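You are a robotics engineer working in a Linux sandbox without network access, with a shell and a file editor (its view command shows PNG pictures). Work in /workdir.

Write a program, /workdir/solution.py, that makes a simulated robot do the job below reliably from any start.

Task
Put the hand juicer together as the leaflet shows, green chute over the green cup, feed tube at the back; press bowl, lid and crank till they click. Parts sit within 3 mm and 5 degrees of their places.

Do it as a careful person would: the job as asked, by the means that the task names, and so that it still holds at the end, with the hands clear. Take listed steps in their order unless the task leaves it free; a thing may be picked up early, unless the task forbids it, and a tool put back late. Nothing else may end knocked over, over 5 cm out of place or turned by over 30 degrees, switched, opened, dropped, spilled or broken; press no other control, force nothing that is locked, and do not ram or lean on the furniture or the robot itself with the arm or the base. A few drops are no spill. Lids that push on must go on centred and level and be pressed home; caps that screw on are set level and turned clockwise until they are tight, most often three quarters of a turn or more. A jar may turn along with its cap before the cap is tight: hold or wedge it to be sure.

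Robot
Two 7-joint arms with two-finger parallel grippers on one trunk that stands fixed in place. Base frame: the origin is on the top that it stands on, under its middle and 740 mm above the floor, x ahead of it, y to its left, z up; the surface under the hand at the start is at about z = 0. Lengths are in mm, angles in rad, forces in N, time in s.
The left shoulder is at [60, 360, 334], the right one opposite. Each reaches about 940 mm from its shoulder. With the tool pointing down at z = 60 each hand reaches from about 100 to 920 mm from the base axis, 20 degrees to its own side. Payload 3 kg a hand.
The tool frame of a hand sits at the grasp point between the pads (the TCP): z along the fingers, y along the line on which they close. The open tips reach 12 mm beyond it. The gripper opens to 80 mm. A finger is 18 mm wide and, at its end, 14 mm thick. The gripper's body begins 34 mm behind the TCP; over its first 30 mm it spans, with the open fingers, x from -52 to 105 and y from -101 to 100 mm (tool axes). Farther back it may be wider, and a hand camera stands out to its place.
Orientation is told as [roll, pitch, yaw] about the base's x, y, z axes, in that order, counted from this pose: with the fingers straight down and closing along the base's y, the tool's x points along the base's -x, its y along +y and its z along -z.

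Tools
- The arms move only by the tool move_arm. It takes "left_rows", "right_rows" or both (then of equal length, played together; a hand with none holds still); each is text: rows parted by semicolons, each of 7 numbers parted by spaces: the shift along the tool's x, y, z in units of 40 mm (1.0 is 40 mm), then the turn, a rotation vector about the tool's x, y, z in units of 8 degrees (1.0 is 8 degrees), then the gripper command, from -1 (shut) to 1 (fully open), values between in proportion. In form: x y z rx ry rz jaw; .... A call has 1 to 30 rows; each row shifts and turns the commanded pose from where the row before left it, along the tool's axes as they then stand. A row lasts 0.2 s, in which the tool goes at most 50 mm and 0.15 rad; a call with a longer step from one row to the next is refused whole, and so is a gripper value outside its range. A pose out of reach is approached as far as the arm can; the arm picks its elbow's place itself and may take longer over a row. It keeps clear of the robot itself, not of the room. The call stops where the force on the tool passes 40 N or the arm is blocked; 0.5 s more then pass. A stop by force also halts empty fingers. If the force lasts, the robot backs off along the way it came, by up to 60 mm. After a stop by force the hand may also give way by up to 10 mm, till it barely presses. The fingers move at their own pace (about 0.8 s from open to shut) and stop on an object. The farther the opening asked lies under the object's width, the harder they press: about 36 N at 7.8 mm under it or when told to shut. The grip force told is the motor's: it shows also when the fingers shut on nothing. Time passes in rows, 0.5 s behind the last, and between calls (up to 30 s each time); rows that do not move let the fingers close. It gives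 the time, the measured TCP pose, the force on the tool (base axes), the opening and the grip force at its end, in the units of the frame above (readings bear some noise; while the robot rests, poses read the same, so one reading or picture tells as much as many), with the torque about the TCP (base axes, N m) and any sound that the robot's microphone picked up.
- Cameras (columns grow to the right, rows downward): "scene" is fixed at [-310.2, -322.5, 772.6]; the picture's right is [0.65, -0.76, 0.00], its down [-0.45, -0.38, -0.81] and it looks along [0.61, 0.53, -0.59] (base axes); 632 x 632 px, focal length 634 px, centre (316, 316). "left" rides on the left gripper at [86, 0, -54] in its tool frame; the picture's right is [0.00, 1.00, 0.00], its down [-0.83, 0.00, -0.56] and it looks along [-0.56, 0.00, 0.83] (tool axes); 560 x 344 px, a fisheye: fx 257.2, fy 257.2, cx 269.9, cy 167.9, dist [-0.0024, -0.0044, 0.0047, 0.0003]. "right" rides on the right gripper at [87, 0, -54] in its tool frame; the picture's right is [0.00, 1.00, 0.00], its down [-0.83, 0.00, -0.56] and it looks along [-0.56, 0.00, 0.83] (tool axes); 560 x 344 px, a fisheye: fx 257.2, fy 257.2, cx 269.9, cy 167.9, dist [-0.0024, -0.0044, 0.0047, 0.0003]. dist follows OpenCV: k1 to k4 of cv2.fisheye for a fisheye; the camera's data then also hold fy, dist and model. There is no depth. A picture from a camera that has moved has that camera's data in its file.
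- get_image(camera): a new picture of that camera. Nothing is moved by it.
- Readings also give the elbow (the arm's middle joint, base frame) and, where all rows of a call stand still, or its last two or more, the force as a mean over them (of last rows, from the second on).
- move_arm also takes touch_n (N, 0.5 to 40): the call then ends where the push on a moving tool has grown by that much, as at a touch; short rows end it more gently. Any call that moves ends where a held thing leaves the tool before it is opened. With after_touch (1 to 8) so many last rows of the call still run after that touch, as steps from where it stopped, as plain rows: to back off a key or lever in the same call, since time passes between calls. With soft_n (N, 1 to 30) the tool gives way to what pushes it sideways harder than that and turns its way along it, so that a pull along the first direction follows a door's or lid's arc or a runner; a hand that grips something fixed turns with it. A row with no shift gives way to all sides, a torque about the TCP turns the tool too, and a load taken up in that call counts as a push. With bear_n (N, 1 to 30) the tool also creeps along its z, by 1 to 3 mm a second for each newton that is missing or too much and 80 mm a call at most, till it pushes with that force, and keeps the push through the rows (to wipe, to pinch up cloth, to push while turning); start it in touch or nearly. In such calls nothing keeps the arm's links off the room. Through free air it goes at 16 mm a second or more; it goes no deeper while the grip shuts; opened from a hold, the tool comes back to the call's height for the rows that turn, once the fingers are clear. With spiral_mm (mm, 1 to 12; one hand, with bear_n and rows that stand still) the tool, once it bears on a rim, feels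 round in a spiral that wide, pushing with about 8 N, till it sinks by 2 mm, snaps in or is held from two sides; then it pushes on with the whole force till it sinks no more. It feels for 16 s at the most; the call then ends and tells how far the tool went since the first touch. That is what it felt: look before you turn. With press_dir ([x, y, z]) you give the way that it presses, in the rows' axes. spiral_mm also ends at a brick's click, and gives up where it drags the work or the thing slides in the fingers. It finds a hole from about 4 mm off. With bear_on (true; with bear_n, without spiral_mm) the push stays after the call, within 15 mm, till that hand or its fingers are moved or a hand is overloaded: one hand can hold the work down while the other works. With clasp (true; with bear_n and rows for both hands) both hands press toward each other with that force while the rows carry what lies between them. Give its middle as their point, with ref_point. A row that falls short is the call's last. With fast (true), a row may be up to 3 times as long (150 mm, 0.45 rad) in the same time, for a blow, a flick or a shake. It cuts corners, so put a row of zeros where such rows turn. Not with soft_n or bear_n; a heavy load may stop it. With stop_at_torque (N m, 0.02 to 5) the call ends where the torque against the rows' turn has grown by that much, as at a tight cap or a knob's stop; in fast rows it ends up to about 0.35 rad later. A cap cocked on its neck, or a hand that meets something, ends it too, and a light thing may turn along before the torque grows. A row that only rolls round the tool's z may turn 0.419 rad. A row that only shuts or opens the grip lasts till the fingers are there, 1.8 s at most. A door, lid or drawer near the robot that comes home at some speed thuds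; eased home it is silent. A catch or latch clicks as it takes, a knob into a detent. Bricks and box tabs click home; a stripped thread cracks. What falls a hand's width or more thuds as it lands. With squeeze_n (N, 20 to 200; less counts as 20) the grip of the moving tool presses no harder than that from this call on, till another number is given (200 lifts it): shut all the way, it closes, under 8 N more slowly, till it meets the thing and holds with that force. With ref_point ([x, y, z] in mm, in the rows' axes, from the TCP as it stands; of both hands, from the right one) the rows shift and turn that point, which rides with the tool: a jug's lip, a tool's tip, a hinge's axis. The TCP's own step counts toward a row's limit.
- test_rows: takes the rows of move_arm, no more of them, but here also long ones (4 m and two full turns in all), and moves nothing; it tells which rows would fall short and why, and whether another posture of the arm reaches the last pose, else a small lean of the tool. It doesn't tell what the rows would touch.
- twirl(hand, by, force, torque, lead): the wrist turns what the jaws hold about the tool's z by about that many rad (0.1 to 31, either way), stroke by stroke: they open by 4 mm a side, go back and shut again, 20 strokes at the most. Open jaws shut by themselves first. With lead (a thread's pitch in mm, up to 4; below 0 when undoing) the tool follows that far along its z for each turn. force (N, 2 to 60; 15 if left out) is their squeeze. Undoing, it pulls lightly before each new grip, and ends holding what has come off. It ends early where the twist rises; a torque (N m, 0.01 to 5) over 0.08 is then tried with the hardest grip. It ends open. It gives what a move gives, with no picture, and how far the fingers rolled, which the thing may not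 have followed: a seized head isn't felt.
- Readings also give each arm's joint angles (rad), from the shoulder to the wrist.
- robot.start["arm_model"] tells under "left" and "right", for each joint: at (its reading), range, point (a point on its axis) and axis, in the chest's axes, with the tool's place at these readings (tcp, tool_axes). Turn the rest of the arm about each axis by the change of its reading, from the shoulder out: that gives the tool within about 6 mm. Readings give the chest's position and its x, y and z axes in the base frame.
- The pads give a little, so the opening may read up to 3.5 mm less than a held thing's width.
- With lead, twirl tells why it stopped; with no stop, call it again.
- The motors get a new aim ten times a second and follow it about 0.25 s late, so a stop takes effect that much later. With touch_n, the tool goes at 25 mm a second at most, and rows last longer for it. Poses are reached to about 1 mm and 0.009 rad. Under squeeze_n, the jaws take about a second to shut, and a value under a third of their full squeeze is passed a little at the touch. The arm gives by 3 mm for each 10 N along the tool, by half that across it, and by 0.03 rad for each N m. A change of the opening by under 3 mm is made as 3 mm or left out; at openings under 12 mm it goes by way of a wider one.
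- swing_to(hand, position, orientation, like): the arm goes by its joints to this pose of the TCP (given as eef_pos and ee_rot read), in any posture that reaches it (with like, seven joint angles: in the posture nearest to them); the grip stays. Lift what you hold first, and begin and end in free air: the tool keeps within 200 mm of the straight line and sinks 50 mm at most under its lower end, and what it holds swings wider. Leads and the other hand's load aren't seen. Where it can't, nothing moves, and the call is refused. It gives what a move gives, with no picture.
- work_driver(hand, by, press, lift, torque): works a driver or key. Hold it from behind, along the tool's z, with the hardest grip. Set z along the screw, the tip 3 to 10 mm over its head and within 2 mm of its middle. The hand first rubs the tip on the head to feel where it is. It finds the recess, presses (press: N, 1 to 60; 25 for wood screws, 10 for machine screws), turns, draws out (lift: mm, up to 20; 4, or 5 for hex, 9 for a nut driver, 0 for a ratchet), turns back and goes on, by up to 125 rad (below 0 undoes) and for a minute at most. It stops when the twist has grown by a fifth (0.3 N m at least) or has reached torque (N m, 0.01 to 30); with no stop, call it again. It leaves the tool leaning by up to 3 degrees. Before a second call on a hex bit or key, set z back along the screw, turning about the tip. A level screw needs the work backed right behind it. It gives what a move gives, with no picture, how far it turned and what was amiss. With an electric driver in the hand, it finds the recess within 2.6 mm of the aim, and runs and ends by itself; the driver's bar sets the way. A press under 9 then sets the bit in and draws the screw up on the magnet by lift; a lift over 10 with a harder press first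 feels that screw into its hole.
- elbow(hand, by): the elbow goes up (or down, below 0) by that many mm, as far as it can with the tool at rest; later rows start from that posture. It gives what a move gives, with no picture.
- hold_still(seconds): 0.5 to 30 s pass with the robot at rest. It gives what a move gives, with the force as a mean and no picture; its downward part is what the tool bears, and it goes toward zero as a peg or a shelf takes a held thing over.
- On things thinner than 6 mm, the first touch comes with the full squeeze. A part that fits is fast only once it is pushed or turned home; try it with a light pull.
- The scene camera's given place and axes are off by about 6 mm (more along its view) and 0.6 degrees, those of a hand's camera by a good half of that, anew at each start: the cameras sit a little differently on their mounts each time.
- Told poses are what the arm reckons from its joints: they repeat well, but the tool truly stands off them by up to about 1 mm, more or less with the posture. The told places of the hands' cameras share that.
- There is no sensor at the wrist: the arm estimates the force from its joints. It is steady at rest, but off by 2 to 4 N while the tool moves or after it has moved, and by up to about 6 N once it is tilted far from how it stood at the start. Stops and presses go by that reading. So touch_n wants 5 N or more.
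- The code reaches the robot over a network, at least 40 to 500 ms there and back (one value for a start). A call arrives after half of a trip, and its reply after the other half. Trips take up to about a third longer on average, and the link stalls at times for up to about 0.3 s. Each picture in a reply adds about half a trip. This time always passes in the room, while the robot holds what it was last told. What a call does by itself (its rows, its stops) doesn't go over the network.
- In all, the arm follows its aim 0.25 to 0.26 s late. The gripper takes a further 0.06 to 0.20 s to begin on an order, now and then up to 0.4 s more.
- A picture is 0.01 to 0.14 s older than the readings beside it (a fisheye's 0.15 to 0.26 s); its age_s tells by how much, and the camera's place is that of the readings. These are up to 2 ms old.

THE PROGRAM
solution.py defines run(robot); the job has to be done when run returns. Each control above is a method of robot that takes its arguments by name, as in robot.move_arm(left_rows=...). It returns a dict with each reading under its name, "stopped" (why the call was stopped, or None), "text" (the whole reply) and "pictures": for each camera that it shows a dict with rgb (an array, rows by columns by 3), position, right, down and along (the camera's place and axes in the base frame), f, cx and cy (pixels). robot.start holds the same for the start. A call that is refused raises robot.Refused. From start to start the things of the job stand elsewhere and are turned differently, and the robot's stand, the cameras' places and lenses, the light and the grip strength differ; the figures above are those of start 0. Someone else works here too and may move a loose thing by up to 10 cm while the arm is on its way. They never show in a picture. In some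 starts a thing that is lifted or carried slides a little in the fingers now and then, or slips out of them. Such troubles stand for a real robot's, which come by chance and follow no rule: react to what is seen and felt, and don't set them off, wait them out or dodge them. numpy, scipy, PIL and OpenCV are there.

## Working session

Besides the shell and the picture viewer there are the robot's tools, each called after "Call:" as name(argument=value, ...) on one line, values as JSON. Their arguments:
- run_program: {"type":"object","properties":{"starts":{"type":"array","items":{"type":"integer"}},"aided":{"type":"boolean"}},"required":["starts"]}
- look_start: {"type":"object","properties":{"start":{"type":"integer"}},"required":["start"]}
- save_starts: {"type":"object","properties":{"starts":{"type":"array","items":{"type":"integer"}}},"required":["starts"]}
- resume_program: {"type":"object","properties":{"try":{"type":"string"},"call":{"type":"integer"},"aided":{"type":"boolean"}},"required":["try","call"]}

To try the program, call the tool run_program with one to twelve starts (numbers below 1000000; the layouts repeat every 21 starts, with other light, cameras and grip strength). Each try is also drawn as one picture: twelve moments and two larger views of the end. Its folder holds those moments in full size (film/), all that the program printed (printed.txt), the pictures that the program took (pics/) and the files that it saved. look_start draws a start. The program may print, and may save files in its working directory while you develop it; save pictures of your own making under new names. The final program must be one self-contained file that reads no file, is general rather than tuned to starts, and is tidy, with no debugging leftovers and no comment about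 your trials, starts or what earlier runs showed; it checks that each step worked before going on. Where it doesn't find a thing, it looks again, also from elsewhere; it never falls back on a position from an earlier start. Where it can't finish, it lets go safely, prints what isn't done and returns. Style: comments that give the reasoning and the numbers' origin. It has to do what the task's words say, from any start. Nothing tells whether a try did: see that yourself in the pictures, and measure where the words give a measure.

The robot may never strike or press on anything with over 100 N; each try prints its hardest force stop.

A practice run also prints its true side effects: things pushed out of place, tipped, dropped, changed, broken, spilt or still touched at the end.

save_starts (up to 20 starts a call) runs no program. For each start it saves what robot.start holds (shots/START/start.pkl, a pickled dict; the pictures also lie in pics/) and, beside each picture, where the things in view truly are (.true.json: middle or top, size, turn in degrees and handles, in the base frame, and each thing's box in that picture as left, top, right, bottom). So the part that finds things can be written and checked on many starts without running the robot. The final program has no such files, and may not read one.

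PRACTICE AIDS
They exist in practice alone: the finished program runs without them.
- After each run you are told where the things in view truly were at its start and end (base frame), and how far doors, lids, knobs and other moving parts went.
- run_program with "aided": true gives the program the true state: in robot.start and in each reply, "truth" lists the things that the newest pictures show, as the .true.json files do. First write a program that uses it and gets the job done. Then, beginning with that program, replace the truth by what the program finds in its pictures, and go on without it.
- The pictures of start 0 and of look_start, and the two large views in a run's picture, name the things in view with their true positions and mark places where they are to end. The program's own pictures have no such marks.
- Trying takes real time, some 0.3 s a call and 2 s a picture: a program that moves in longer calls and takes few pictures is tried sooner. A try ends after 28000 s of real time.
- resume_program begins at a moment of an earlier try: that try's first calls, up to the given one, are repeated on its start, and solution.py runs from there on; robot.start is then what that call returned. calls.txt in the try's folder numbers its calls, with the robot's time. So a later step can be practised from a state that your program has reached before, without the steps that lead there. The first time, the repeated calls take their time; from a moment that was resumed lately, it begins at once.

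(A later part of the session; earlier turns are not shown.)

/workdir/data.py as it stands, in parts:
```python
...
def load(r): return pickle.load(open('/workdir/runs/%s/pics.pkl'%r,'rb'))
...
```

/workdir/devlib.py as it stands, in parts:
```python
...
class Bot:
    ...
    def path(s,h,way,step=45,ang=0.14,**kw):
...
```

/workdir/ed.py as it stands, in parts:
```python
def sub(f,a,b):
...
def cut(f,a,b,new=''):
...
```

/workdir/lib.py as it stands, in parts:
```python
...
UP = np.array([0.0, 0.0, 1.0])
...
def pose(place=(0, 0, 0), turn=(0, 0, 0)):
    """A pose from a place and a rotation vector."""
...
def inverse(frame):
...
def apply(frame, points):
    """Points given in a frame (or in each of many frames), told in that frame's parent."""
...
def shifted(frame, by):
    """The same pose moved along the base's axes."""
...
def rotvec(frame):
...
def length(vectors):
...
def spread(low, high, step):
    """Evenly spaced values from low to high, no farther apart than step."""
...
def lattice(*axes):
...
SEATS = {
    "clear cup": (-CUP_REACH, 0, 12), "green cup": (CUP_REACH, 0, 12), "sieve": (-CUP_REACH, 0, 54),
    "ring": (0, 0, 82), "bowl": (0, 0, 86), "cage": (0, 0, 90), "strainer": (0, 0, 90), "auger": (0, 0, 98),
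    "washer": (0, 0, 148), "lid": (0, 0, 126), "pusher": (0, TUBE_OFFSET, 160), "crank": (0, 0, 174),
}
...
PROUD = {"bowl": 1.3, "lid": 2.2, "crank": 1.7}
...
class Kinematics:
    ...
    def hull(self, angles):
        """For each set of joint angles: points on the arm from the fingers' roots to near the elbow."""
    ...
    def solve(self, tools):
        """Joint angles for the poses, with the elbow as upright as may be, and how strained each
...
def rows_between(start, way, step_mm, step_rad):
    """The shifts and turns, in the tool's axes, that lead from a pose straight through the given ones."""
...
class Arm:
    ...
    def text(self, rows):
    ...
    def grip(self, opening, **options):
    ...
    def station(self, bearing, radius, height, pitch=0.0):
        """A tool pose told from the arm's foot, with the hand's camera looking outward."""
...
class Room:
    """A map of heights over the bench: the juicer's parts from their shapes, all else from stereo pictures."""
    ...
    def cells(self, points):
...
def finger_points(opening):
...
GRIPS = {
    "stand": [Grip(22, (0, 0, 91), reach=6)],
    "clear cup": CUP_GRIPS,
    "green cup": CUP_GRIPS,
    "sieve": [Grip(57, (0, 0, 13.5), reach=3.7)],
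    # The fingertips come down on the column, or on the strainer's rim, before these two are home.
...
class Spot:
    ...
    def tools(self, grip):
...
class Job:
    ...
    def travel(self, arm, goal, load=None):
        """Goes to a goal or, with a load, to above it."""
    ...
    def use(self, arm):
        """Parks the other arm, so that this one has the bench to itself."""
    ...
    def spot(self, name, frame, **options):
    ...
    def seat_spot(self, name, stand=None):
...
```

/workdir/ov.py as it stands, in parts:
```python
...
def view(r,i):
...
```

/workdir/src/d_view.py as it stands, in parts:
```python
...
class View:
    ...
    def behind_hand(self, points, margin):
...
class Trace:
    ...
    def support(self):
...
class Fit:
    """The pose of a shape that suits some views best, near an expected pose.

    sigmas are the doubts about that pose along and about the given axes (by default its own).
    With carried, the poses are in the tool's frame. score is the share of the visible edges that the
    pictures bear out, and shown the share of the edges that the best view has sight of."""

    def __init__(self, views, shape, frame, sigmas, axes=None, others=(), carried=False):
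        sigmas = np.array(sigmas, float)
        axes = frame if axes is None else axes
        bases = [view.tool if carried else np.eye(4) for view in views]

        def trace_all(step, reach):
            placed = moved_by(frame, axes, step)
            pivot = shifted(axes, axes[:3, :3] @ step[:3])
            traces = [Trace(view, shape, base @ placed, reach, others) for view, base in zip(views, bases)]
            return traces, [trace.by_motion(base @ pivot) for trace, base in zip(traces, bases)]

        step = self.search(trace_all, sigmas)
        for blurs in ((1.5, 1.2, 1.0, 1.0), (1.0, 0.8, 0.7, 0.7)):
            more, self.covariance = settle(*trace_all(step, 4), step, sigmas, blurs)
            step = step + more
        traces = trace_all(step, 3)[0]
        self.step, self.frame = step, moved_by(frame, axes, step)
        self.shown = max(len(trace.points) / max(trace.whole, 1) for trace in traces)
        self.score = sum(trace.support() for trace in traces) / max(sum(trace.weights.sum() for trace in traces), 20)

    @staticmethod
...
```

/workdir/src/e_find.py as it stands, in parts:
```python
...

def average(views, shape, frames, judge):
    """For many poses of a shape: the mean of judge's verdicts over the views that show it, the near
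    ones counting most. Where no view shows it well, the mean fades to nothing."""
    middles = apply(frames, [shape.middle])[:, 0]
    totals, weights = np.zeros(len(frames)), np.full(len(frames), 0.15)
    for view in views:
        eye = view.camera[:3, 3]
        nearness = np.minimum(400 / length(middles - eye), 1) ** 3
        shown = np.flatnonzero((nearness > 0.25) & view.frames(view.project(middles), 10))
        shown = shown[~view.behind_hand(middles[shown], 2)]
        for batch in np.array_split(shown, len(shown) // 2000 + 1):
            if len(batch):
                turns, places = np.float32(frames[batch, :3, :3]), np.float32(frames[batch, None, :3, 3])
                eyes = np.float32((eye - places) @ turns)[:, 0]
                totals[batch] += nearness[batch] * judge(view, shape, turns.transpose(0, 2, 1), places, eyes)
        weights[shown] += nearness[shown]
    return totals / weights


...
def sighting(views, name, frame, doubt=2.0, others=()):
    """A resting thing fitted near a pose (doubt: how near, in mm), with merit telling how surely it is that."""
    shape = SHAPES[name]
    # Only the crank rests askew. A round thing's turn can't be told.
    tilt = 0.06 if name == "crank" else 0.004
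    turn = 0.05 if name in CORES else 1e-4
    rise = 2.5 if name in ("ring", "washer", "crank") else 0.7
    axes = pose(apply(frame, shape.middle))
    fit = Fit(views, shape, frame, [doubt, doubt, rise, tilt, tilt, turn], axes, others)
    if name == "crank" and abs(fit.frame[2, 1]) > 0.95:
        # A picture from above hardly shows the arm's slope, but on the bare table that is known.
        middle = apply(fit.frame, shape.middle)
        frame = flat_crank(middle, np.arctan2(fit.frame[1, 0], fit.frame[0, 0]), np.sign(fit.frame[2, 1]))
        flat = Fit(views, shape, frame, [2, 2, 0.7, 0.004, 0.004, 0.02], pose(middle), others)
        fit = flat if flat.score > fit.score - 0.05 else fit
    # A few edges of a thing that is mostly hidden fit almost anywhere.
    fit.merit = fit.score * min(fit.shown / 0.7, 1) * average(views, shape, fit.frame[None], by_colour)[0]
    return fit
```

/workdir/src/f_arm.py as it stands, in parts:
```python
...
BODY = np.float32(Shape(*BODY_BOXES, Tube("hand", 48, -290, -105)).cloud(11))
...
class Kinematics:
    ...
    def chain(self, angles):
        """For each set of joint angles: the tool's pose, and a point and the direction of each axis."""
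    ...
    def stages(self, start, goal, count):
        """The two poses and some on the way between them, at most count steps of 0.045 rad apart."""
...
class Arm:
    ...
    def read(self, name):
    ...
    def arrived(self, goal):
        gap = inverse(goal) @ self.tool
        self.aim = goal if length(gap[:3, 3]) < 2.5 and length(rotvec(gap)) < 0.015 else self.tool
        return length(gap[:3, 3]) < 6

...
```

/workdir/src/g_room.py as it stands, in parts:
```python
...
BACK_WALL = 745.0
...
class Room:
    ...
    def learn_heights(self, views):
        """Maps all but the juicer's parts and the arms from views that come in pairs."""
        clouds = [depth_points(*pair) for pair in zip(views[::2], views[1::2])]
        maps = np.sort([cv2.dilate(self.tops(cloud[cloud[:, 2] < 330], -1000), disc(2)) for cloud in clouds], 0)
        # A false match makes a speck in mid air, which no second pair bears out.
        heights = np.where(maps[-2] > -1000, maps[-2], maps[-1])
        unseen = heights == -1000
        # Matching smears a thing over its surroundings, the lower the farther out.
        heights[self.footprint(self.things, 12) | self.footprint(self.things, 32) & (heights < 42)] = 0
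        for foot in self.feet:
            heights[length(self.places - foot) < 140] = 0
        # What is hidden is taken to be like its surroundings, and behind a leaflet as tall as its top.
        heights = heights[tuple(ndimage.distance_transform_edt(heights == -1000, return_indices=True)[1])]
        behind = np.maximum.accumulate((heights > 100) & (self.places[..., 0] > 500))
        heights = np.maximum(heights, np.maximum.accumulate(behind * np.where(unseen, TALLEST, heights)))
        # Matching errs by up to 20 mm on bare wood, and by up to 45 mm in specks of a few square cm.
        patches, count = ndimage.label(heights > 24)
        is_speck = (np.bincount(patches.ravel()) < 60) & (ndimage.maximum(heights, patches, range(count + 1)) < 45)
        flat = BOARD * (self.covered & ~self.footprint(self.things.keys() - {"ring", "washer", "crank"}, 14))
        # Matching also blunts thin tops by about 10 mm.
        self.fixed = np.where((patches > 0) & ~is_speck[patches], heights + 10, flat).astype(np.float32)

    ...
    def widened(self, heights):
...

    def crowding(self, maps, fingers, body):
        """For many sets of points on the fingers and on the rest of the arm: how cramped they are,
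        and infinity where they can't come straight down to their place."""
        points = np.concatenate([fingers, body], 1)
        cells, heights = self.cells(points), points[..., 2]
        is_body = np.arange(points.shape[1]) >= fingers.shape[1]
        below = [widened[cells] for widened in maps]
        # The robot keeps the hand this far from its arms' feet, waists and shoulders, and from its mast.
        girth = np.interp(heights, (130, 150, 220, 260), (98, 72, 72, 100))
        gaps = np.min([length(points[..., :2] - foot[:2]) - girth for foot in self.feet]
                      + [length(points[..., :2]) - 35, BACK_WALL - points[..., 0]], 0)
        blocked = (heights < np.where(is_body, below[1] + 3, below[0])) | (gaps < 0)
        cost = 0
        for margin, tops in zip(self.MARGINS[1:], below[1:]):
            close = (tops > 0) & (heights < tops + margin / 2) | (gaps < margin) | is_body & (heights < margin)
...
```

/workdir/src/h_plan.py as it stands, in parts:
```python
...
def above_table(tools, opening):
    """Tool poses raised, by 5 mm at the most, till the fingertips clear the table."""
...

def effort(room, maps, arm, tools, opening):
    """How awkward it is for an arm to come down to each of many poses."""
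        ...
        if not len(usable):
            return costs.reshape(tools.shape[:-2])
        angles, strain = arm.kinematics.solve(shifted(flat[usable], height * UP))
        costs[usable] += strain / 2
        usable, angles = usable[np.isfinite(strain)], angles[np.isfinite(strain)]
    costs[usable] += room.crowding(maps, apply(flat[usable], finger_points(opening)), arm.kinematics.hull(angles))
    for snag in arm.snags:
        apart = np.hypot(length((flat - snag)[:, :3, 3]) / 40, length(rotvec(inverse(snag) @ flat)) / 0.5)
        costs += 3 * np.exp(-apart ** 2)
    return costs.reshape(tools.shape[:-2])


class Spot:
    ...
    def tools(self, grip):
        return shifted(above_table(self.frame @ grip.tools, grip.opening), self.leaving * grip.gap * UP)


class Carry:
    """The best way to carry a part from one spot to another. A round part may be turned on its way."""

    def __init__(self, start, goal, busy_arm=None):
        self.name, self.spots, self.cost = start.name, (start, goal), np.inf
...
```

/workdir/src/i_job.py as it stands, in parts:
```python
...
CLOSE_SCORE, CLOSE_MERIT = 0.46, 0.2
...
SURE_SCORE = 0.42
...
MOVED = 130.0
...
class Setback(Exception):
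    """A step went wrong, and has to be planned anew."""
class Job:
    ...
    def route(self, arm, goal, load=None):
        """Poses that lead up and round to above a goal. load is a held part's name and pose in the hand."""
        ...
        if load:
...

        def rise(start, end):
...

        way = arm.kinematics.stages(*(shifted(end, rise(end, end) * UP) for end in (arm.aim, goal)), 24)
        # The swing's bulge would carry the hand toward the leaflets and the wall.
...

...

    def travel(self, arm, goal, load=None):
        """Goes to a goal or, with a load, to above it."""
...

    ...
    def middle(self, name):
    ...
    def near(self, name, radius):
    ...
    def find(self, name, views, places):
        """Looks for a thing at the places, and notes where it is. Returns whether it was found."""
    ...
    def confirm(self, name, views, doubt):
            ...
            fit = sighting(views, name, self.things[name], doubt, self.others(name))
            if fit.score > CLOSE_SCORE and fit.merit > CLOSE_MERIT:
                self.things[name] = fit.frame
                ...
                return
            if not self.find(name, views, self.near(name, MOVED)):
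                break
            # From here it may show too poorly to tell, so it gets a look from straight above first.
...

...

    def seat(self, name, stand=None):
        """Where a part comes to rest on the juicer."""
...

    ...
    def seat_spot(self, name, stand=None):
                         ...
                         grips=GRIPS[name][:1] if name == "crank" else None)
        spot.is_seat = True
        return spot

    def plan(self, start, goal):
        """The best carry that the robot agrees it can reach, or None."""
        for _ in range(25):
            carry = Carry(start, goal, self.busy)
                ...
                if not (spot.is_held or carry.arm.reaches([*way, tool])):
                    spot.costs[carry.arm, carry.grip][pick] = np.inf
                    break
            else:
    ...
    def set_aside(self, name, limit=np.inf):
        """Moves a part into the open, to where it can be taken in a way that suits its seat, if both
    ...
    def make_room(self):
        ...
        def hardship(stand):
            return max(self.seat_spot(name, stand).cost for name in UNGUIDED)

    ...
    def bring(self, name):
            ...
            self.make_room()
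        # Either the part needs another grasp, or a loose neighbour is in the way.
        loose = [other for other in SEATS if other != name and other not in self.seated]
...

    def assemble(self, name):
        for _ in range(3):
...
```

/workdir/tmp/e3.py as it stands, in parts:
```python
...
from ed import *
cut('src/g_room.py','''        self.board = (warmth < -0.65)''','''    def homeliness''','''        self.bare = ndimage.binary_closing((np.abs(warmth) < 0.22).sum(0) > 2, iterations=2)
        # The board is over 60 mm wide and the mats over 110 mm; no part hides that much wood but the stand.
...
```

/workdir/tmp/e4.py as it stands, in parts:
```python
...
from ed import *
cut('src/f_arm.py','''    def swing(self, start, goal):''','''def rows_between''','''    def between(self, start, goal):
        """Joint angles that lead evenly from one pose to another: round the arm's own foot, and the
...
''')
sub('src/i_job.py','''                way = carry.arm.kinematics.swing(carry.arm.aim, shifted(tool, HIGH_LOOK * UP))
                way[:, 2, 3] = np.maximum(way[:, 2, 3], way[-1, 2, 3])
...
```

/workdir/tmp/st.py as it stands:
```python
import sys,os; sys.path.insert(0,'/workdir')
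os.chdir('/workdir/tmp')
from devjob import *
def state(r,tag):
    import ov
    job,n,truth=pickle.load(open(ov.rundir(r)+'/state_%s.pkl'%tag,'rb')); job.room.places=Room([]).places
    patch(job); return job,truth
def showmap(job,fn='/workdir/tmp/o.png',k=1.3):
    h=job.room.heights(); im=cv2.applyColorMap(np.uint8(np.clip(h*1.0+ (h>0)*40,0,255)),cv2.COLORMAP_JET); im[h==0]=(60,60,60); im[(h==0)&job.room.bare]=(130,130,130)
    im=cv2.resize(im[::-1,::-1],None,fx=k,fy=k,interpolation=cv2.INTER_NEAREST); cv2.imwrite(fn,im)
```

```bash
cd /workdir && cat > tmp/l1.py <<'E'
from st import *
job,truth=state('24:43','lid')
s=job.spot('lid',job.things['lid']); g=job.seat_spot('lid')
print(job.things['lid'].round(2))
for k in s.costs:
    print(k[0].side); print(np.where(np.isfinite(s.costs[k]),s.costs[k],99).round().astype(int)); print(np.where(np.isfinite(g.costs[k]),g.costs[k],99).round().astype(int))
showmap(job)
E
cd tmp && python3 l1.py; cd .. && python3 ov.py 24:27 37,38,51,52,53,54 1
```

```text
[[  0.34  -0.94  -0.    56.26]
 [  0.94   0.34  -0.   168.73]
 [  0.    -0.     1.    -0.4 ]
 [  0.     0.     0.     1.  ]]
left
[[99 99 99 99 99 99 99 99 99 99 99 99 99 99 99 99 99 99 99 99 99 99 99 99]
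 [99 99 99 99 99 99 99 99 99 99 99 99 99 99 99 99 99 99 99 99 99 99 99 99]
 [99 99 99 99 99 99 99 99 99 99 99 99 99 99 99 99 99 99 99 99 99 99 99 99]
 [99 99 99 99 99 99 99 99 99 99 99 99 99 99 99 99 99 99 99 99 99 99 99 99]
 [99 99 99 99 99 99 99 99 99 99 99 99 99 99 99 99 99 99 99 99 99 99 99 99]
 [99 99 99 99 99 99 99 99 99 99 99 99 99 99 99 99 99 99 99 99 99 99 99 99]
 [99 99 99 99 99 99 99 99 99 99 99 99 99 99 99 99 99 99 99 99 99 99 99 99]
 [99 99 99 99 99 99 99 99 99 99 99 99 99 99 99 99 99 99 99 99 99 99 99 99]
 [99 99 99 99 99 99 99 99 99 99 99 99 99 99 99 99 99 99 99 99 99 99 99 99]]
[[99 99 99 99  3 99 99 99 99 99 99 99 99 99 99 99 99 99 99 99 99 99 99 99]
 [99 99 99  3 99 99 99 99 99 99 99 99 99 99 99 99 99 99 99 99 99 99 99 99]
 [99 99 99 99  4 99 99 99 99 99 99 99 99 99 99  3 99 99 99 99 99 99 99 99]
 [99 99 99 99 99 99 99 99 99 99 99 99 99 99 99 99  1  1  1  1  1 99 99 99]
 [99 99 99 99 99  2  1  1  2 99 99 99 99 99 99 99 99 99 99 99 99 99 99 99]
 [99 99 99 99 99 99 99 99 99 99 99 99 99 99  3  2  2  1  1  2  2 99 99 99]
 [99 99 99 99 99  4  4  4  4 99 99 99 99 99 99 99 99 99 99 99 99 99 99 99]
 [99 99  3 99 99 99 99 99 99 99 99 99 99 99  3  2 99 99 99  2  3 99 99 99]
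 [99 99 99 99 99 99  6  6  7 99 99 99 99 99  7 99 99 99 99 99 99 99 99 99]]
right
[[99 99 99 99 99 99 99 99 99 99 99 99 99 99 99 99 99 99 99 99 99 99 99 99]
 [99 99 99 99 99 99 99 99 99 99 99 99 99 99 99 99 99 99 99 99 99 99 99 99]
 [99 99 99 99 99 99 99 99 99 99 99 99 99 99 99 99 99 99 99 99 99 99 99 99]
 [99 99 99 99 99 99 99 99 99 99 99 99 99 99 99 99 99 99 99 99 99 99 99 99]
 [99 99 99 99 99 99 99 99 99 99 99 99 99 99 99 99 99 99 99 99 99 99 99 99]
 [99 99 99 99 99 99 99 99 99 99 99 99 99 99 99 99 99 99 99 99 99 99 99 99]
 [99 99 99 99 99 99 99 99 99 99 99 99 99 99 99 99 99 99 99 99 99 99 99 99]
 [99 99 99 99 99 99 99 99 99 99 99 99 99 99 99 99 99 99 99 99 99 99 99 99]
 [99 99 99 99 99 99 99 99 99 99 99 99 99 99 99 99 99 99 99 99 99 99 99 99]]
[[99 99  1  0  0  0  0  0  1 99 99 99 99 99  1  0  0  2  3  3  1 99 99 99]
 [99 99  1  0  0  0  0  0  1 99 99 99 99 99  1  1  2  4  4  1  1 99 99 99]
 [99 99  1  1  0  0  0  1  1 99 99 99 99 99  1  0  1  2  3 99 99 99 99 99]
 [99 99  1  1  1  1  1  1  1 99 99 99 99 99  2  1  3  4  5  1  1 99 99 99]
 [99 99  2  1  1  1  1  1  1 99 99 99 99 99  1  1  1  2  3 99 99 99 99 99]
 [99 99  2  1  1 99 99 99 99 99 99 99 99 99  3 99 99  5  5  3  2 99 99 99]
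 [99 99  7 99  4  4  4  4  4 99 99 99 99 99  4  3  3 99 99 99 99 99 99 99]
 [99 99  2  2 99 99 99 99 99 99 99 99 99 99  4 99 99 99 99  3  3 99 99 99]
 [99 99 12 99 99 99  7  7  7 99 99 99 99 99  6  6 99 99 99 99 99 99 99 99]]
```

View /workdir/tmp/o.png

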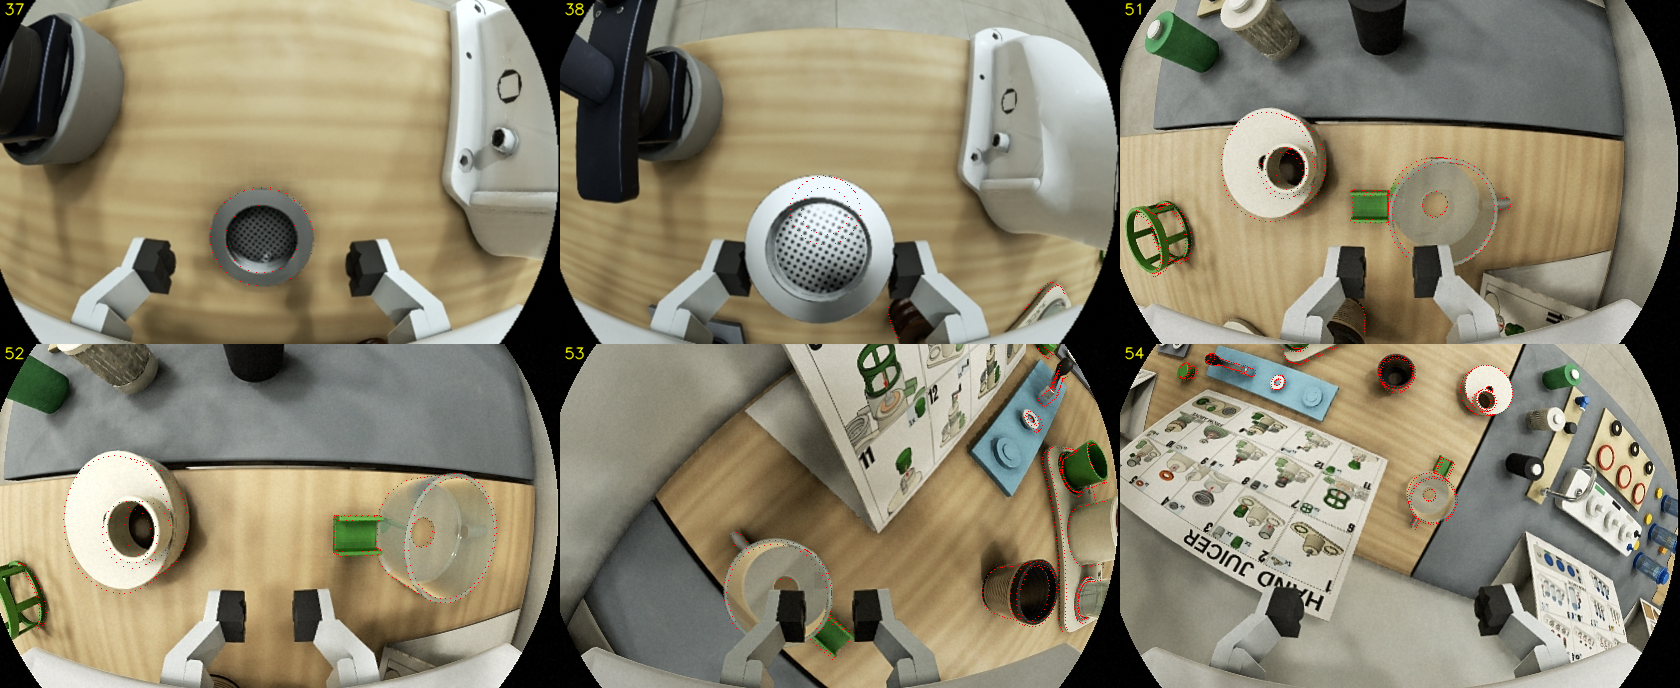

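```bash
cd /workdir && ls runs/024_start43/*.pkl | grep state | head -3; cat > tmp/l2.py <<'E'
from st import *
def why(job,name,frame,grip,things=None):
    room=job.room; s=job.spot(name,frame,things=things)
    for arm in job.arms:
        T=s.tools(grip); flat=T.reshape(-1,4,4)
        _,sh=arm.kinematics.solve(shifted(flat,HIGH_LOOK*UP)); q,sl=arm.kinematics.solve(flat)
        body=arm.kinematics.hull(q); pts=np.concatenate([apply(flat,finger_points(grip.opening)),body],1); h=pts[...,2]
        girth=np.interp(h,(130,150,220,260),(98,72,72,100))
        gf=[(length(pts[...,:2]-f[:2])-girth).min(1) for f in room.feet]; gm=(length(pts[...,:2])-35).min(1)
        isb=np.arange(pts.shape[1])>=pts.shape[1]-body.shape[1]
        mp=(h<np.where(isb,s.maps[1][room.cells(pts)]+3,s.maps[0][room.cells(pts)])).any(1)
        code=[('k' if not np.isfinite(sl[i]+sh[i]) else ('L' if gf[0][i]<0 else '')+('R' if gf[1][i]<0 else '')+('M' if gm[i]<0 else '')+('o' if mp[i] else '')) or '%.0f'%s.costs[arm,grip].ravel()[i] for i in range(len(flat))]
        print(arm.side)
        for r in np.array(code).reshape(T.shape[:2]): print(' '.join('%3s'%c for c in r))
if __name__=='__main__':
    job,truth=state('24:43','clear82')
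    why(job,'lid',job.things['lid'],GRIPS['lid'][0]); showmap(job)
E
cd tmp && python3 l2.py
```

```text
runs/024_start43/state_auger.pkl
runs/024_start43/state_bowl.pkl
runs/024_start43/state_cage.pkl
left
  k   k   k   k   k   k   k   k   k   k   k   k   k   k   k   k   k   k   k   k   k   k   k   k
  k   k   k   k   k   k   k   k   k   k   k   k   k   k   k   k   k   k   k   k   k   k   k   k
  k   k   k   k   k   k   k   k   k   k   k   k   k   k   k   k   k   k   k   k   k   k   k   k
  k   k   k   k   k   k   k   k   k   k   k   k   k   k   k   k   k   k   k   k   k   k   k   k
  k   k   k   k   k   k   k   k   k   k   k   k   k   k   k   k   k   k   k   k   k   k   k   k
  k   k   k   k   k   k   k   k   k   o  Mo  Mo  Mo  Mo  Mo  Mo   k   k   k   k   k   k   k   k
 Mo  Mo  Mo  Mo   k   k   k   k   k   k   k   k   k   k   k   k   k   k   k   k   k   o  Mo  Mo
  k   k   k   k   k   k   k   o   o  Mo  Mo  Mo  Mo  Mo  Mo  Mo   o   k   k   k   k   k   k   k
 Mo  Mo  Mo  Mo   o   k   k   k   k   k   k   k   k   k   k   k   k   k   k   k   k  Mo  Mo  Mo
right
 Mo  Mo   M  LM  LM  LM  LM  LM  LM  Mo LMo LMo LMo LMo   M LMo  LM  LM  LM  LM  LM  Mo  Mo  Mo
LMo LMo LMo  LM  LM  LM LMo LMo  Mo  Mo  Mo LMo LMo  Mo  Mo  Mo  LM  LM  LM  LM  LM LMo LMo LMo
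 Mo  Mo  Mo  Mo  LM  LM  LM  LM  LM LMo LMo LMo LMo LMo LMo  LM   L  LM LMo LMo  Mo  Mo  Mo  Mo
LMo LMo LMo  LM  LM  LM LMo LMo  Mo  Mo  Mo  Mo  Mo  Mo  Mo  Mo  Mo  LM  LM  LM   L  Lo LMo LMo
 Mo  Mo  Mo  Mo   M  LM  LM  LM   L  Lo LMo LMo LMo LMo LMo  LM   k   L   L LMo  Mo  Mo  Mo  Mo
 Lo  Lo  Lo  LM  LM LMo LMo  Mo  Mo  Mo  Mo   k   k   k   k  Mo  Mo   L   L   L   L  Lo  Lo  Lo
  k   k   k  Mo   o  Lo  Lo  Lo  Lo  Lo  Lo  Lo  Lo  Lo  Lo LMo   k   k   k   k   k   k  Mo   k
 Lo  Lo  Lo   L  Lo  Lo LMo  Mo  Mo  Mo  Mo   k   k   k   k   k  Mo   o  Lo  Lo  Lo  Lo  Lo  Lo
  k   k   k   o   o   o  Lo  Lo  Lo  Lo  Lo  Lo  Lo  Lo  Lo  Lo  Lo   k   k   k   k   k   k   k
```

View /workdir/tmp/o.png

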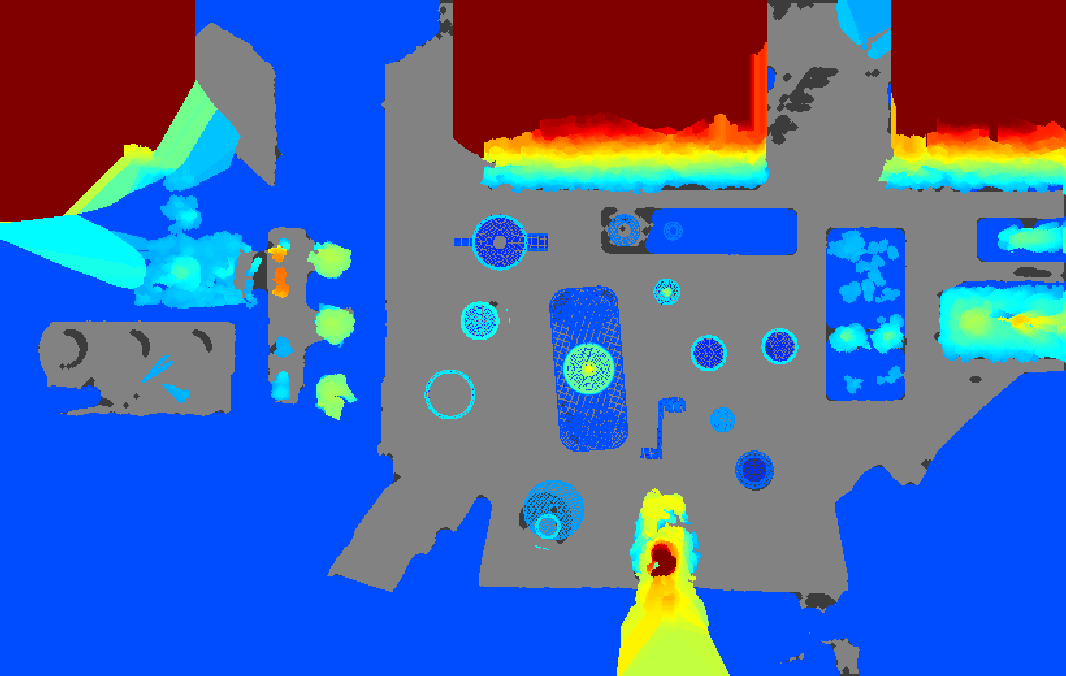

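```bash
cd /workdir && cp solution.py tmp/wrapper.py && cat > solution.py <<'E'
import sys,time; sys.path.insert(0,'/workdir')
import pickle
import devjob
from lib import *
def run(robot):
    job=pickle.load(open('/workdir/runs/024_start43/state_clear82.pkl','rb'))[0]; job.room.places=Room([]).places
    for a in job.arms: a.robot=robot; a.readings.update(robot.start); a.aim=a.tool
    grip=GRIPS['lid'][0]; T=job.things['lid']@grip.tools; out={}
    for a in job.arms[::-1]:
        job.use(a); a.opening=grip.opening
        job.travel(a,a.station(0.8 if a.side=='right' else -0.8,480,330,0.2))
        for i in range(T.shape[0]):
            for j in range(T.shape[1]):
                if a.side=='left' and i<3: continue
                tool=T[i,j]; way=[shifted(tool,(150,0,120)),shifted(tool,60*UP),tool]
                try: r=robot.test_rows(**a.text(rows_between(a.aim,way,np.inf,np.inf)))['text']
                except robot.Refused as e: r='refused '+str(e)
                out[a.side,i,j]=r
    pickle.dump(out,open('probe.pkl','wb'))
E
grep -n "^8[0-3] " runs/024_start43/calls.txt
```

```text
80:80 78.2 s move_arm
81:81 79.1 s move_arm
82:82 79.2 s get_image
83:83 110.0 s move_arm
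```

Call:
resume_program(try="024_start43", call=82, aided=true)

```text
start 43: the program ran to its end; ended at 139 s after 371 calls; force stops 0; side effects: none; picture: runs/025_start43/film.png
truly, at the start (base frame, mm): juicer stand middle [273.0, 116.0, 58.0], turned 5.0 degrees; clear juice cup middle [297.0, -68.0, 26.0], turned -98.0 degrees; green pulp cup middle [307.0, -177.0, 26.0], turned -107.0 degrees; pip sieve middle [118.0, -138.0, 9.0], turned -170.0 degrees; orange sealing ring middle [486.0, 62.0, 20.0], turned -90.0 degrees; green wiper cage middle [234.0, 330.0, 26.0], turned -65.0 degrees; steel strainer middle [346.0, 284.0, 31.0], turned 84.0 degrees; brown auger middle [391.0, -4.0, 48.0], turned 61.0 degrees; white thrust washer middle [485.0, -13.0, 20.0], turned -90.0 degrees; green pusher middle [194.0, -90.0, 16.0], turned -31.0 degrees; juicing bowl middle [468.0, 252.0, 23.0], turned -90.0 degrees; juicer lid middle [56.0, 169.0, 26.0], turned 71.0 degrees; crank middle [181.0, 2.0, 9.0], turned -2.0 degrees; leaflet middle [643.0, 64.0, 133.0], turned -90.0 degrees; blue draining board middle [485.0, -53.0, 14.0], turned -90.0 degrees; large white ring middle [458.0, -278.0, 20.0], turned -90.0 degrees
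truly, at the end (base frame, mm): juicer stand middle [273.0, 116.0, 58.0], turned 5.0 degrees; clear juice cup middle [297.0, -68.0, 26.0], turned -98.0 degrees; green pulp cup middle [307.0, -177.0, 26.0], turned -107.0 degrees; pip sieve middle [118.0, -138.0, 9.0], turned -170.0 degrees; orange sealing ring middle [486.0, 62.0, 20.0], turned -90.0 degrees; green wiper cage middle [234.0, 330.0, 26.0], turned -65.0 degrees; steel strainer middle [346.0, 284.0, 31.0], turned 84.0 degrees; brown auger middle [391.0, -4.0, 48.0], turned 61.0 degrees; white thrust washer middle [485.0, -13.0, 20.0], turned -90.0 degrees; green pusher middle [194.0, -90.0, 16.0], turned -31.0 degrees; juicing bowl middle [468.0, 252.0, 23.0], turned -90.0 degrees; juicer lid middle [56.0, 169.0, 26.0], turned 71.0 degrees; crank middle [181.0, 2.0, 9.0], turned -2.0 degrees; blue draining board middle [485.0, -53.0, 14.0], turned -90.0 degrees; leaflet middle [643.0, 64.0, 133.0], turned -90.0 degrees; red valve middle [325.0, -278.0, 41.0], turned -90.0 degrees
```

```bash
cd /workdir && cp tmp/wrapper.py solution.py && python3 - <<'E'
import pickle,re,collections
o=pickle.load(open('runs/025_start43/probe.pkl','rb'))
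for side in('right','left'):
    print(side)
    for i in range(9):
        row=[]
        for j in range(24):
            t=o.get((side,i,j))
            if t is None: continue
            if 'fall short' not in t: row.append('OK')
            elif 'no clear posture' in t: row.append('.' if 'it does with' not in t else ',')
            else: row.append('p')
        print(' '.join('%2s'%c for c in row))
seen=collections.Counter(re.sub(r'[-\d.]+','#',t)[:330] for t in o.values())
for k,v in seen.most_common(8): print(v,k)
print([t for t in o.values() if 'fall short' in t and 'no clear' not in t][:3])
E
```

```text
right
OK OK OK OK  ,  ,  ,  ,  ,  ,  ,  ,  ,  ,  ,  ,  ,  ,  ,  ,  ,  , OK OK
 ,  ,  ,  ,  ,  ,  ,  ,  ,  ,  ,  ,  ,  p  , OK OK  ,  ,  ,  ,  , OK  ,
OK  p  p OK  ,  ,  ,  ,  ,  ,  ,  .  .  .  ,  ,  .  ,  ,  ,  ,  p  p OK
 ,  ,  ,  ,  ,  ,  ,  ,  ,  ,  ,  ,  , OK OK OK OK  ,  ,  ,  ,  ,  ,  ,
 , OK OK OK OK  ,  ,  ,  ,  ,  ,  .  .  .  .  ,  ,  ,  ,  ,  p  p OK  ,
 .  .  .  .  .  .  ,  ,  ,  p  ,  ,  , OK OK OK OK  ,  ,  ,  .  .  ,  ,
 , OK OK OK OK  ,  ,  ,  .  .  .  .  .  .  .  .  .  .  ,  ,  p  p  ,  ,
 .  .  .  .  .  .  ,  ,  p  p  p  ,  ,  ,  , OK OK OK  ,  ,  .  .  .  .
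 ,  , OK OK OK OK  ,  ,  .  .  .  .  .  .  .  .  .  .  ,  ,  p  p  ,  ,
left



 ,  ,  ,  ,  ,  ,  ,  ,  ,  p OK  , OK OK OK OK OK  ,  ,  ,  ,  ,  ,  ,
 ,  p  p  p OK  ,  ,  ,  ,  ,  ,  .  .  .  .  ,  .  ,  ,  ,  ,  p OK  ,
 .  .  .  .  .  .  ,  ,  p OK  ,  ,  , OK OK OK OK  ,  ,  ,  .  .  .  .
 ,  p  p  p OK  ,  ,  ,  .  .  .  .  .  .  .  .  .  .  ,  ,  p OK  ,  ,
 .  .  .  .  .  .  ,  , OK  p  ,  ,  , OK OK OK OK OK  ,  ,  .  .  .  .
 ,  ,  ,  p OK OK  ,  ,  .  .  .  .  .  .  .  .  .  .  ,  ,  p  p  p  ,
67 right hand would fall short: row #, # (row #: the arm would meet the robot's body; short by # mm and # rad; no clear posture reaches the last pose from here; it does with the tool turned by [#, #, #] rad about the base axes)
59 every row is in reach
37 left hand would fall short: row #, #, # (row #: joint # at its end (# is at the shoulder); short by # mm and # rad; no clear posture reaches the last pose from here)
27 right hand would fall short: row #, #, # (row #: the arm would meet the other arm; short by # mm and # rad; no clear posture reaches the last pose from here)
20 left hand would fall short: row #, # (row #: the arm would meet the robot's body; short by # mm and # rad; no clear posture reaches the last pose from here; it does with the tool turned by [#, #, #] rad about the base axes)
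17 right hand would fall short: row #, # (row #: the arm would meet the other arm; short by # mm and # rad; no clear posture reaches the last pose from here; it does with the tool turned by [#, #, #] rad about the base axes)
16 left hand would fall short: row #, #, # (row #: the arm would meet the robot's body; short by # mm and # rad; no clear posture reaches the last pose from here; it does with the tool turned by [#, #, #] rad about the base axes)
15 right hand would fall short: row #, #, # (row #: the arm would meet the robot's body; short by # mm and # rad; no clear posture reaches the last pose from here; it does with the tool turned by [#, #, #] rad about the base axes)
["right hand would fall short: row 2, 3 (row 2: the arm would meet the robot's body; short by 83.0 mm and 0.0 rad; another posture of the arm reaches the last pose)", "right hand would fall short: row 2 (row 2: the arm would meet the robot's body; short by 8.0 mm and 0.0 rad; another posture of the arm reaches the last pose)", "right hand would fall short: row 2 (row 2: the arm would meet the robot's body; short by 10.0 mm and 0.0 rad; another posture of the arm reaches the last pose)"]
```

```bash
cd /workdir && cat > tmp/e5.py <<'E'
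import sys; sys.path.insert(0,'/workdir')
from ed import *
# aim under load
sub('src/f_arm.py','''        self.aim = goal if length(gap[:3, 3]) < 2.5 and length(rotvec(gap)) < 0.015 else self.tool
''','''        # In free air a gap means that the count has gone astray; under a load it is the arm's give.
        astray = (length(gap[:3, 3]) > 2.5 or length(rotvec(gap)) > 0.015) and length(self.read("ft_force")) < 9
        self.aim = self.tool if astray else goal
''')
cut('src/i_job.py','''        way = arm.kinematics.stages(*(shifted(end''','''    def travel(self''','''        ends = [shifted(end, rise(end, end) * UP) for end in (arm.aim, goal)]
        way, hand = arm.kinematics.stages(*ends, 24), np.vstack([carried, BODY])
        # The robot doesn't know what the hand holds, and would brush the other arm's foot with it.
        if self.room.gaps(apply(arm.kinematics.stages(*ends, 2), hand)).min() < 25:
            way, pushes = arm.kinematics.stages(*ends, 7), lattice(spread(0, 300, 15), [0], [0])
            for stage in way[1:-1]:
                stage[:3, 3] += pushes[np.argmax(self.room.gaps(apply(stage, hand) + pushes[:, None]).min(1) > 30)]
        # The swing's bulge would carry the hand toward the leaflets and the wall.
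        way[:, 0, 3] = np.minimum(way[:, 0, 3], max(*way[[0, -1], 0, 3], 440))
        rises = np.pad([rise(start, end) for start, end in zip(way, way[1:])], 1)
        return shifted(way, np.maximum(rises[:-1], rises[1:])[:, None] * UP)

    def approach(self, arm, goal, load=None):
        """Goes up and round to above a goal. Returns whether it got there."""
        for index, stage in enumerate(self.route(arm, goal, load)):
            (arm.swing if index else arm.move)(stage)
            if arm.readings["stopped"] or length((arm.tool - stage)[:3, 3]) > 20:
                return False
        return True

''')
cut('src/g_room.py','''    def crowding(self''','''        cost = 0''','''    def gaps(self, points):
        """How far points stay outside the room that the robot keeps free round its arms' feet, waists and
        shoulders and round its mast."""
        girth = np.interp(points[..., 2], (130, 150, 220, 260), (98, 72, 72, 100))
        return np.min([length(points[..., :2] - foot[:2]) - girth for foot in self.feet] + [length(points[..., :2]) - 35], 0)

    def crowding(self, maps, fingers, body):
        """For many sets of points on the fingers and on the rest of the arm: how cramped they are,
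        and infinity where they can't come straight down to their place."""
        points = np.concatenate([fingers, body], 1)
        cells, heights = self.cells(points), points[..., 2]
        is_body, is_hand = (np.arange(points.shape[1]) >= fingers.shape[1],
                            np.arange(points.shape[1]) < fingers.shape[1] + len(BODY))
        below = [widened[cells] for widened in maps]
        gaps = np.minimum(self.gaps(points), BACK_WALL - points[..., 0])
        # The robot swings its forearm clear of itself where it can, and is asked about that later.
        blocked = (heights < np.where(is_body, below[1] + 3, below[0])) | is_hand & (gaps < -8) | (points[..., 0] > BACK_WALL)
''')
sub('src/g_room.py','''        # What is hidden is taken''','''        # Of the mast, only its foot and bracket belong on the map.
        heights = np.where(self.places[..., 0] < 120, np.minimum(heights, 135), heights)
        # What is hidden is taken''')
# shun
cut('src/h_plan.py','''    for snag in arm.snags:''','''    return costs.reshape(tools.shape[:-2])


class Spot''','''    for snag in arm.snags:
        costs += 3 * kinship(flat, snag)
''')
sub('src/h_plan.py','''def effort(room''','''def kinship(tools, other):
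    """From 1 for tool poses that are like another down to 0 for those some 60 mm or 0.8 rad off."""
    turns = length(rotvec((inverse(other) @ tools).reshape(-1, 4, 4))).reshape(tools.shape[:-2])
    return np.exp(-(length((tools - other)[..., :3, 3]) / 40) ** 2 - (turns / 0.5) ** 2)


def effort(room''')
sub('src/h_plan.py','''        return shifted(above_table(self.frame @ grip.tools, grip.opening), self.leaving * grip.gap * UP)
''','''        return shifted(above_table(self.frame @ grip.tools, grip.opening), self.leaving * grip.gap * UP)

    def strike(self, arm, grip, pick):
        """Rules a grasp out, and puts its like off."""
        self.costs[arm, grip] += 0.7 * kinship(self.tools(grip), self.tools(grip)[pick])
        self.costs[arm, grip][pick] = np.inf
''')
sub('src/i_job.py','''                    spot.costs[carry.arm, carry.grip][pick] = np.inf
''','''                    spot.strike(carry.arm, carry.grip, pick)
''')
sub('src/i_job.py','for _ in range(25):','for _ in range(60):')
# colour of a partly hidden thing
sub('src/e_find.py','def average(views, shape, frames, judge):','def average(views, shape, frames, judge, mind_hand=True):')
sub('src/e_find.py','''        shown = shown[~view.behind_hand(middles[shown], 2)]
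''','''        if mind_hand:
            shown = shown[~view.behind_hand(middles[shown], 2)]
''')
sub('src/e_find.py','''    fit.merit = fit.score * min(fit.shown / 0.7, 1) * average(views, shape, fit.frame[None], by_colour)[0]''',
'''    colour = average(views, shape, fit.frame[None], by_colour, mind_hand=False)[0]
    fit.merit = fit.score * min(fit.shown / 0.7, 1) * colour''')
sub('src/d_view.py','''        self.score = sum(trace.support() for trace in traces) / max(sum(trace.weights.sum() for trace in traces), 20)
''','''        supports, weights = np.transpose([(trace.support(), trace.weights.sum()) for trace in traces])
        self.score, self.last_score = supports.sum() / max(weights.sum(), 20), supports[-1] / max(weights[-1], 20)
''')
sub('src/d_view.py','''pictures bear out, and shown the share of the edges that the best view has sight of."""''','''pictures bear out, last_score the same for the last picture alone, and shown the share of the edges
    that the best view has sight of."""''')
sub('src/i_job.py','''            if fit.score > CLOSE_SCORE and fit.merit > CLOSE_MERIT:''','''            if fit.score > CLOSE_SCORE and fit.last_score > SURE_SCORE and fit.merit > CLOSE_MERIT:''')
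sub('src/i_job.py','''            if not self.find(name, views, self.near(name, MOVED)):
                break''','''            # It may have been moved between two pictures.
            views = views[-1:]
            if not self.find(name, views, self.near(name, MOVED)):
                break''')
# which neighbours are in the way
cut('src/i_job.py','''        # Either the part needs another grasp''','''    def assemble''','''        # Either the part needs another grasp, or loose neighbours are in the way.
        if not (self.set_aside(name) or any(map(self.set_aside, self.hindrances(name)))):
            raise Setback(f"there is no way to take the {name}")

    def hindrances(self, name):
        """The fewest loose parts without which a hand could get at both a part and its seat."""
        ends = np.array([self.middle(name), self.seat(name)[:3, 3]])
        loose = sorted(SEATS.keys() - {name, *self.seated}, key=lambda other: length(self.middle(other) - ends).min())
        for group in itertools.chain(*(itertools.combinations(loose[:4], count) for count in (1, 2, 4))):
            rest = {other: frame for other, frame in self.things.items() if other not in group}
            spots = self.spot(name, self.things[name], things=rest), self.seat_spot(name, rest)
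            if Carry(*spots).cost < np.inf or self.spot(name, self.things[name]).cost == np.inf > spots[0].cost:
                return group
        return ()

''')
cut('src/i_job.py','''    def seat(self, name, stand=None):''','''        spot.is_seat = True''','''    def seat(self, name, things=None):
        """Where a part comes to rest on the juicer. things stands in for the room's, here and below."""
        return (things or self.things)["stand"] @ pose(SEATS[name] + PROUD.get(name, 0) * UP)

    def by_then(self, name, things=None):
        """Where the things will be when a part's turn has come."""
        earlier = {other: self.seat(other, things) for other in itertools.takewhile(name.__ne__, SEATS)}
        return (things or self.things) | earlier

    def spot(self, name, frame, **options):
        return Spot(self.room, self.arms, name, frame, **options)

    def seat_spot(self, name, things=None):
        # The crank's other grips would leave a finger under its arm.
        spot = self.spot(name, self.seat(name, things), leaving=True, things=self.by_then(name, things),
                         grips=GRIPS[name][:1] if name == "crank" else None)
''')
sub('src/i_job.py','''self.seat_spot(name, stand).cost''','''self.seat_spot(name, self.things | {"stand": stand}).cost''')
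E
python3 tmp/e5.py && python3 build.py && cat > tmp/l3.py <<'E'
from st import *
job,truth=state('24:43','clear82')
job.room.fixed=np.where(job.room.places[...,0]<120,np.minimum(job.room.fixed,145),job.room.fixed)
s=job.spot('lid',job.things['lid'])
for k in s.costs:
    print(k[0].side); print(np.where(np.isfinite(s.costs[k]),s.costs[k],99).round().astype(int))
job,truth=state('24:27','sieve')
a=job.arms[1]; c=Carry(job.spot('sieve',job.things['sieve']),job.seat_spot('sieve'),a); print(c.arm.side,c.cost)
t0,t1=[q.tools(c.grip)[i] for q,i in zip(c.spots,c.picks)]
a.aim=t0; print(job.route(a,t1,('sieve',inverse(t0)@job.things['sieve']))[:,:3,3].round())
E
cd tmp && python3 l3.py
```

```text
left
[[99 99 99 99 99 99 99 99 99 99 99 99 99 99 99 99 99 99 99 99 99 99 99 99]
 [99 99 99 99 99 99 99 99 99 99 99 99 99 99 99 99 99 99 99 99 99 99 99 99]
 [99 99 99 99 99 99 99 99 99 99 99 99 99 99 99 99 99 99 99 99 99 99 99 99]
 [99 99 99 99 99 99 99 99 99 99 99 99 99 99 99 99 99 99 99 99 99 99 99 99]
 [99 99 99 99 99 99 99 99 99 99 99 99 99 99 99 99 99 99 99 99 99 99 99 99]
 [99 99 99 99 99 99 99 99 99 99 99 99 99 99 99 99 99 99 99 99 99 99 99 99]
 [99 99 99 99 99 99 99 99 99 99 99 99 99 99 99 99 99 99 99 99 99 99 99 99]
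 [99 99 99 99 99 99 99 99 99 99 99 99 99 99 99 99 99 99 99 99 99 99 99 99]
 [99 99 99 99 99 99 99 99 99 99 99 99 99 99 99 99 99 99 99 99 99 99 99 99]]
right
[[99 99  4  4 99 99 99 99 99 99 99 99 99 99  5  6 99 99 99 99 99 99 99 99]
 [99 99 99 99 99 99 99 99  5 99 99 99 99 99  6  7  5 99 99 99 99 99 99 99]
 [99 99  4  4  4 99 99 99 99 99 99 99 99 99 99 99 99 99 99 99  5 99 99 99]
 [99 99 99 99 99 99 99  5  5 99 99 99 99 99 99  6  6 99 99 99 99 99 99 99]
 [99 99 99  4  4 99 99 99 99 99 99 99 99 99 99 99 99 99 99  6 99 99 99 99]
 [99 99 99 99 99 99 99  5 99 99 99 99 99 99 99 99 99  3 99 99 99 99 99 99]
 [99 99 99 99 99 99 99 99 99 99 99 99 99 99 99 99 99 99 99 99 99 99 99 99]
 [99 99 99 99 99 99 99 99 99 99 99 99 99 99 99 99 99 99 99 99 99 99 99 99]
 [99 99 99 99 99 99 99 99 99 99 99 99 99 99 99 99 99 99 99 99 99 99 99 99]]
right 5.185997267743531
[[ 89. 144. 140.]
 [122. 163. 143.]
 [156. 186. 144.]
 [189. 210. 144.]
 [192. 234. 142.]
 [196. 259. 156.]
 [215. 284. 158.]
 [222. 309. 159.]
 [231. 334. 161.]
 [227. 358. 164.]
 [228. 382. 166.]
 [263. 403. 168.]
 [273. 423. 169.]
 [274. 439. 172.]
 [265. 451. 172.]]
```

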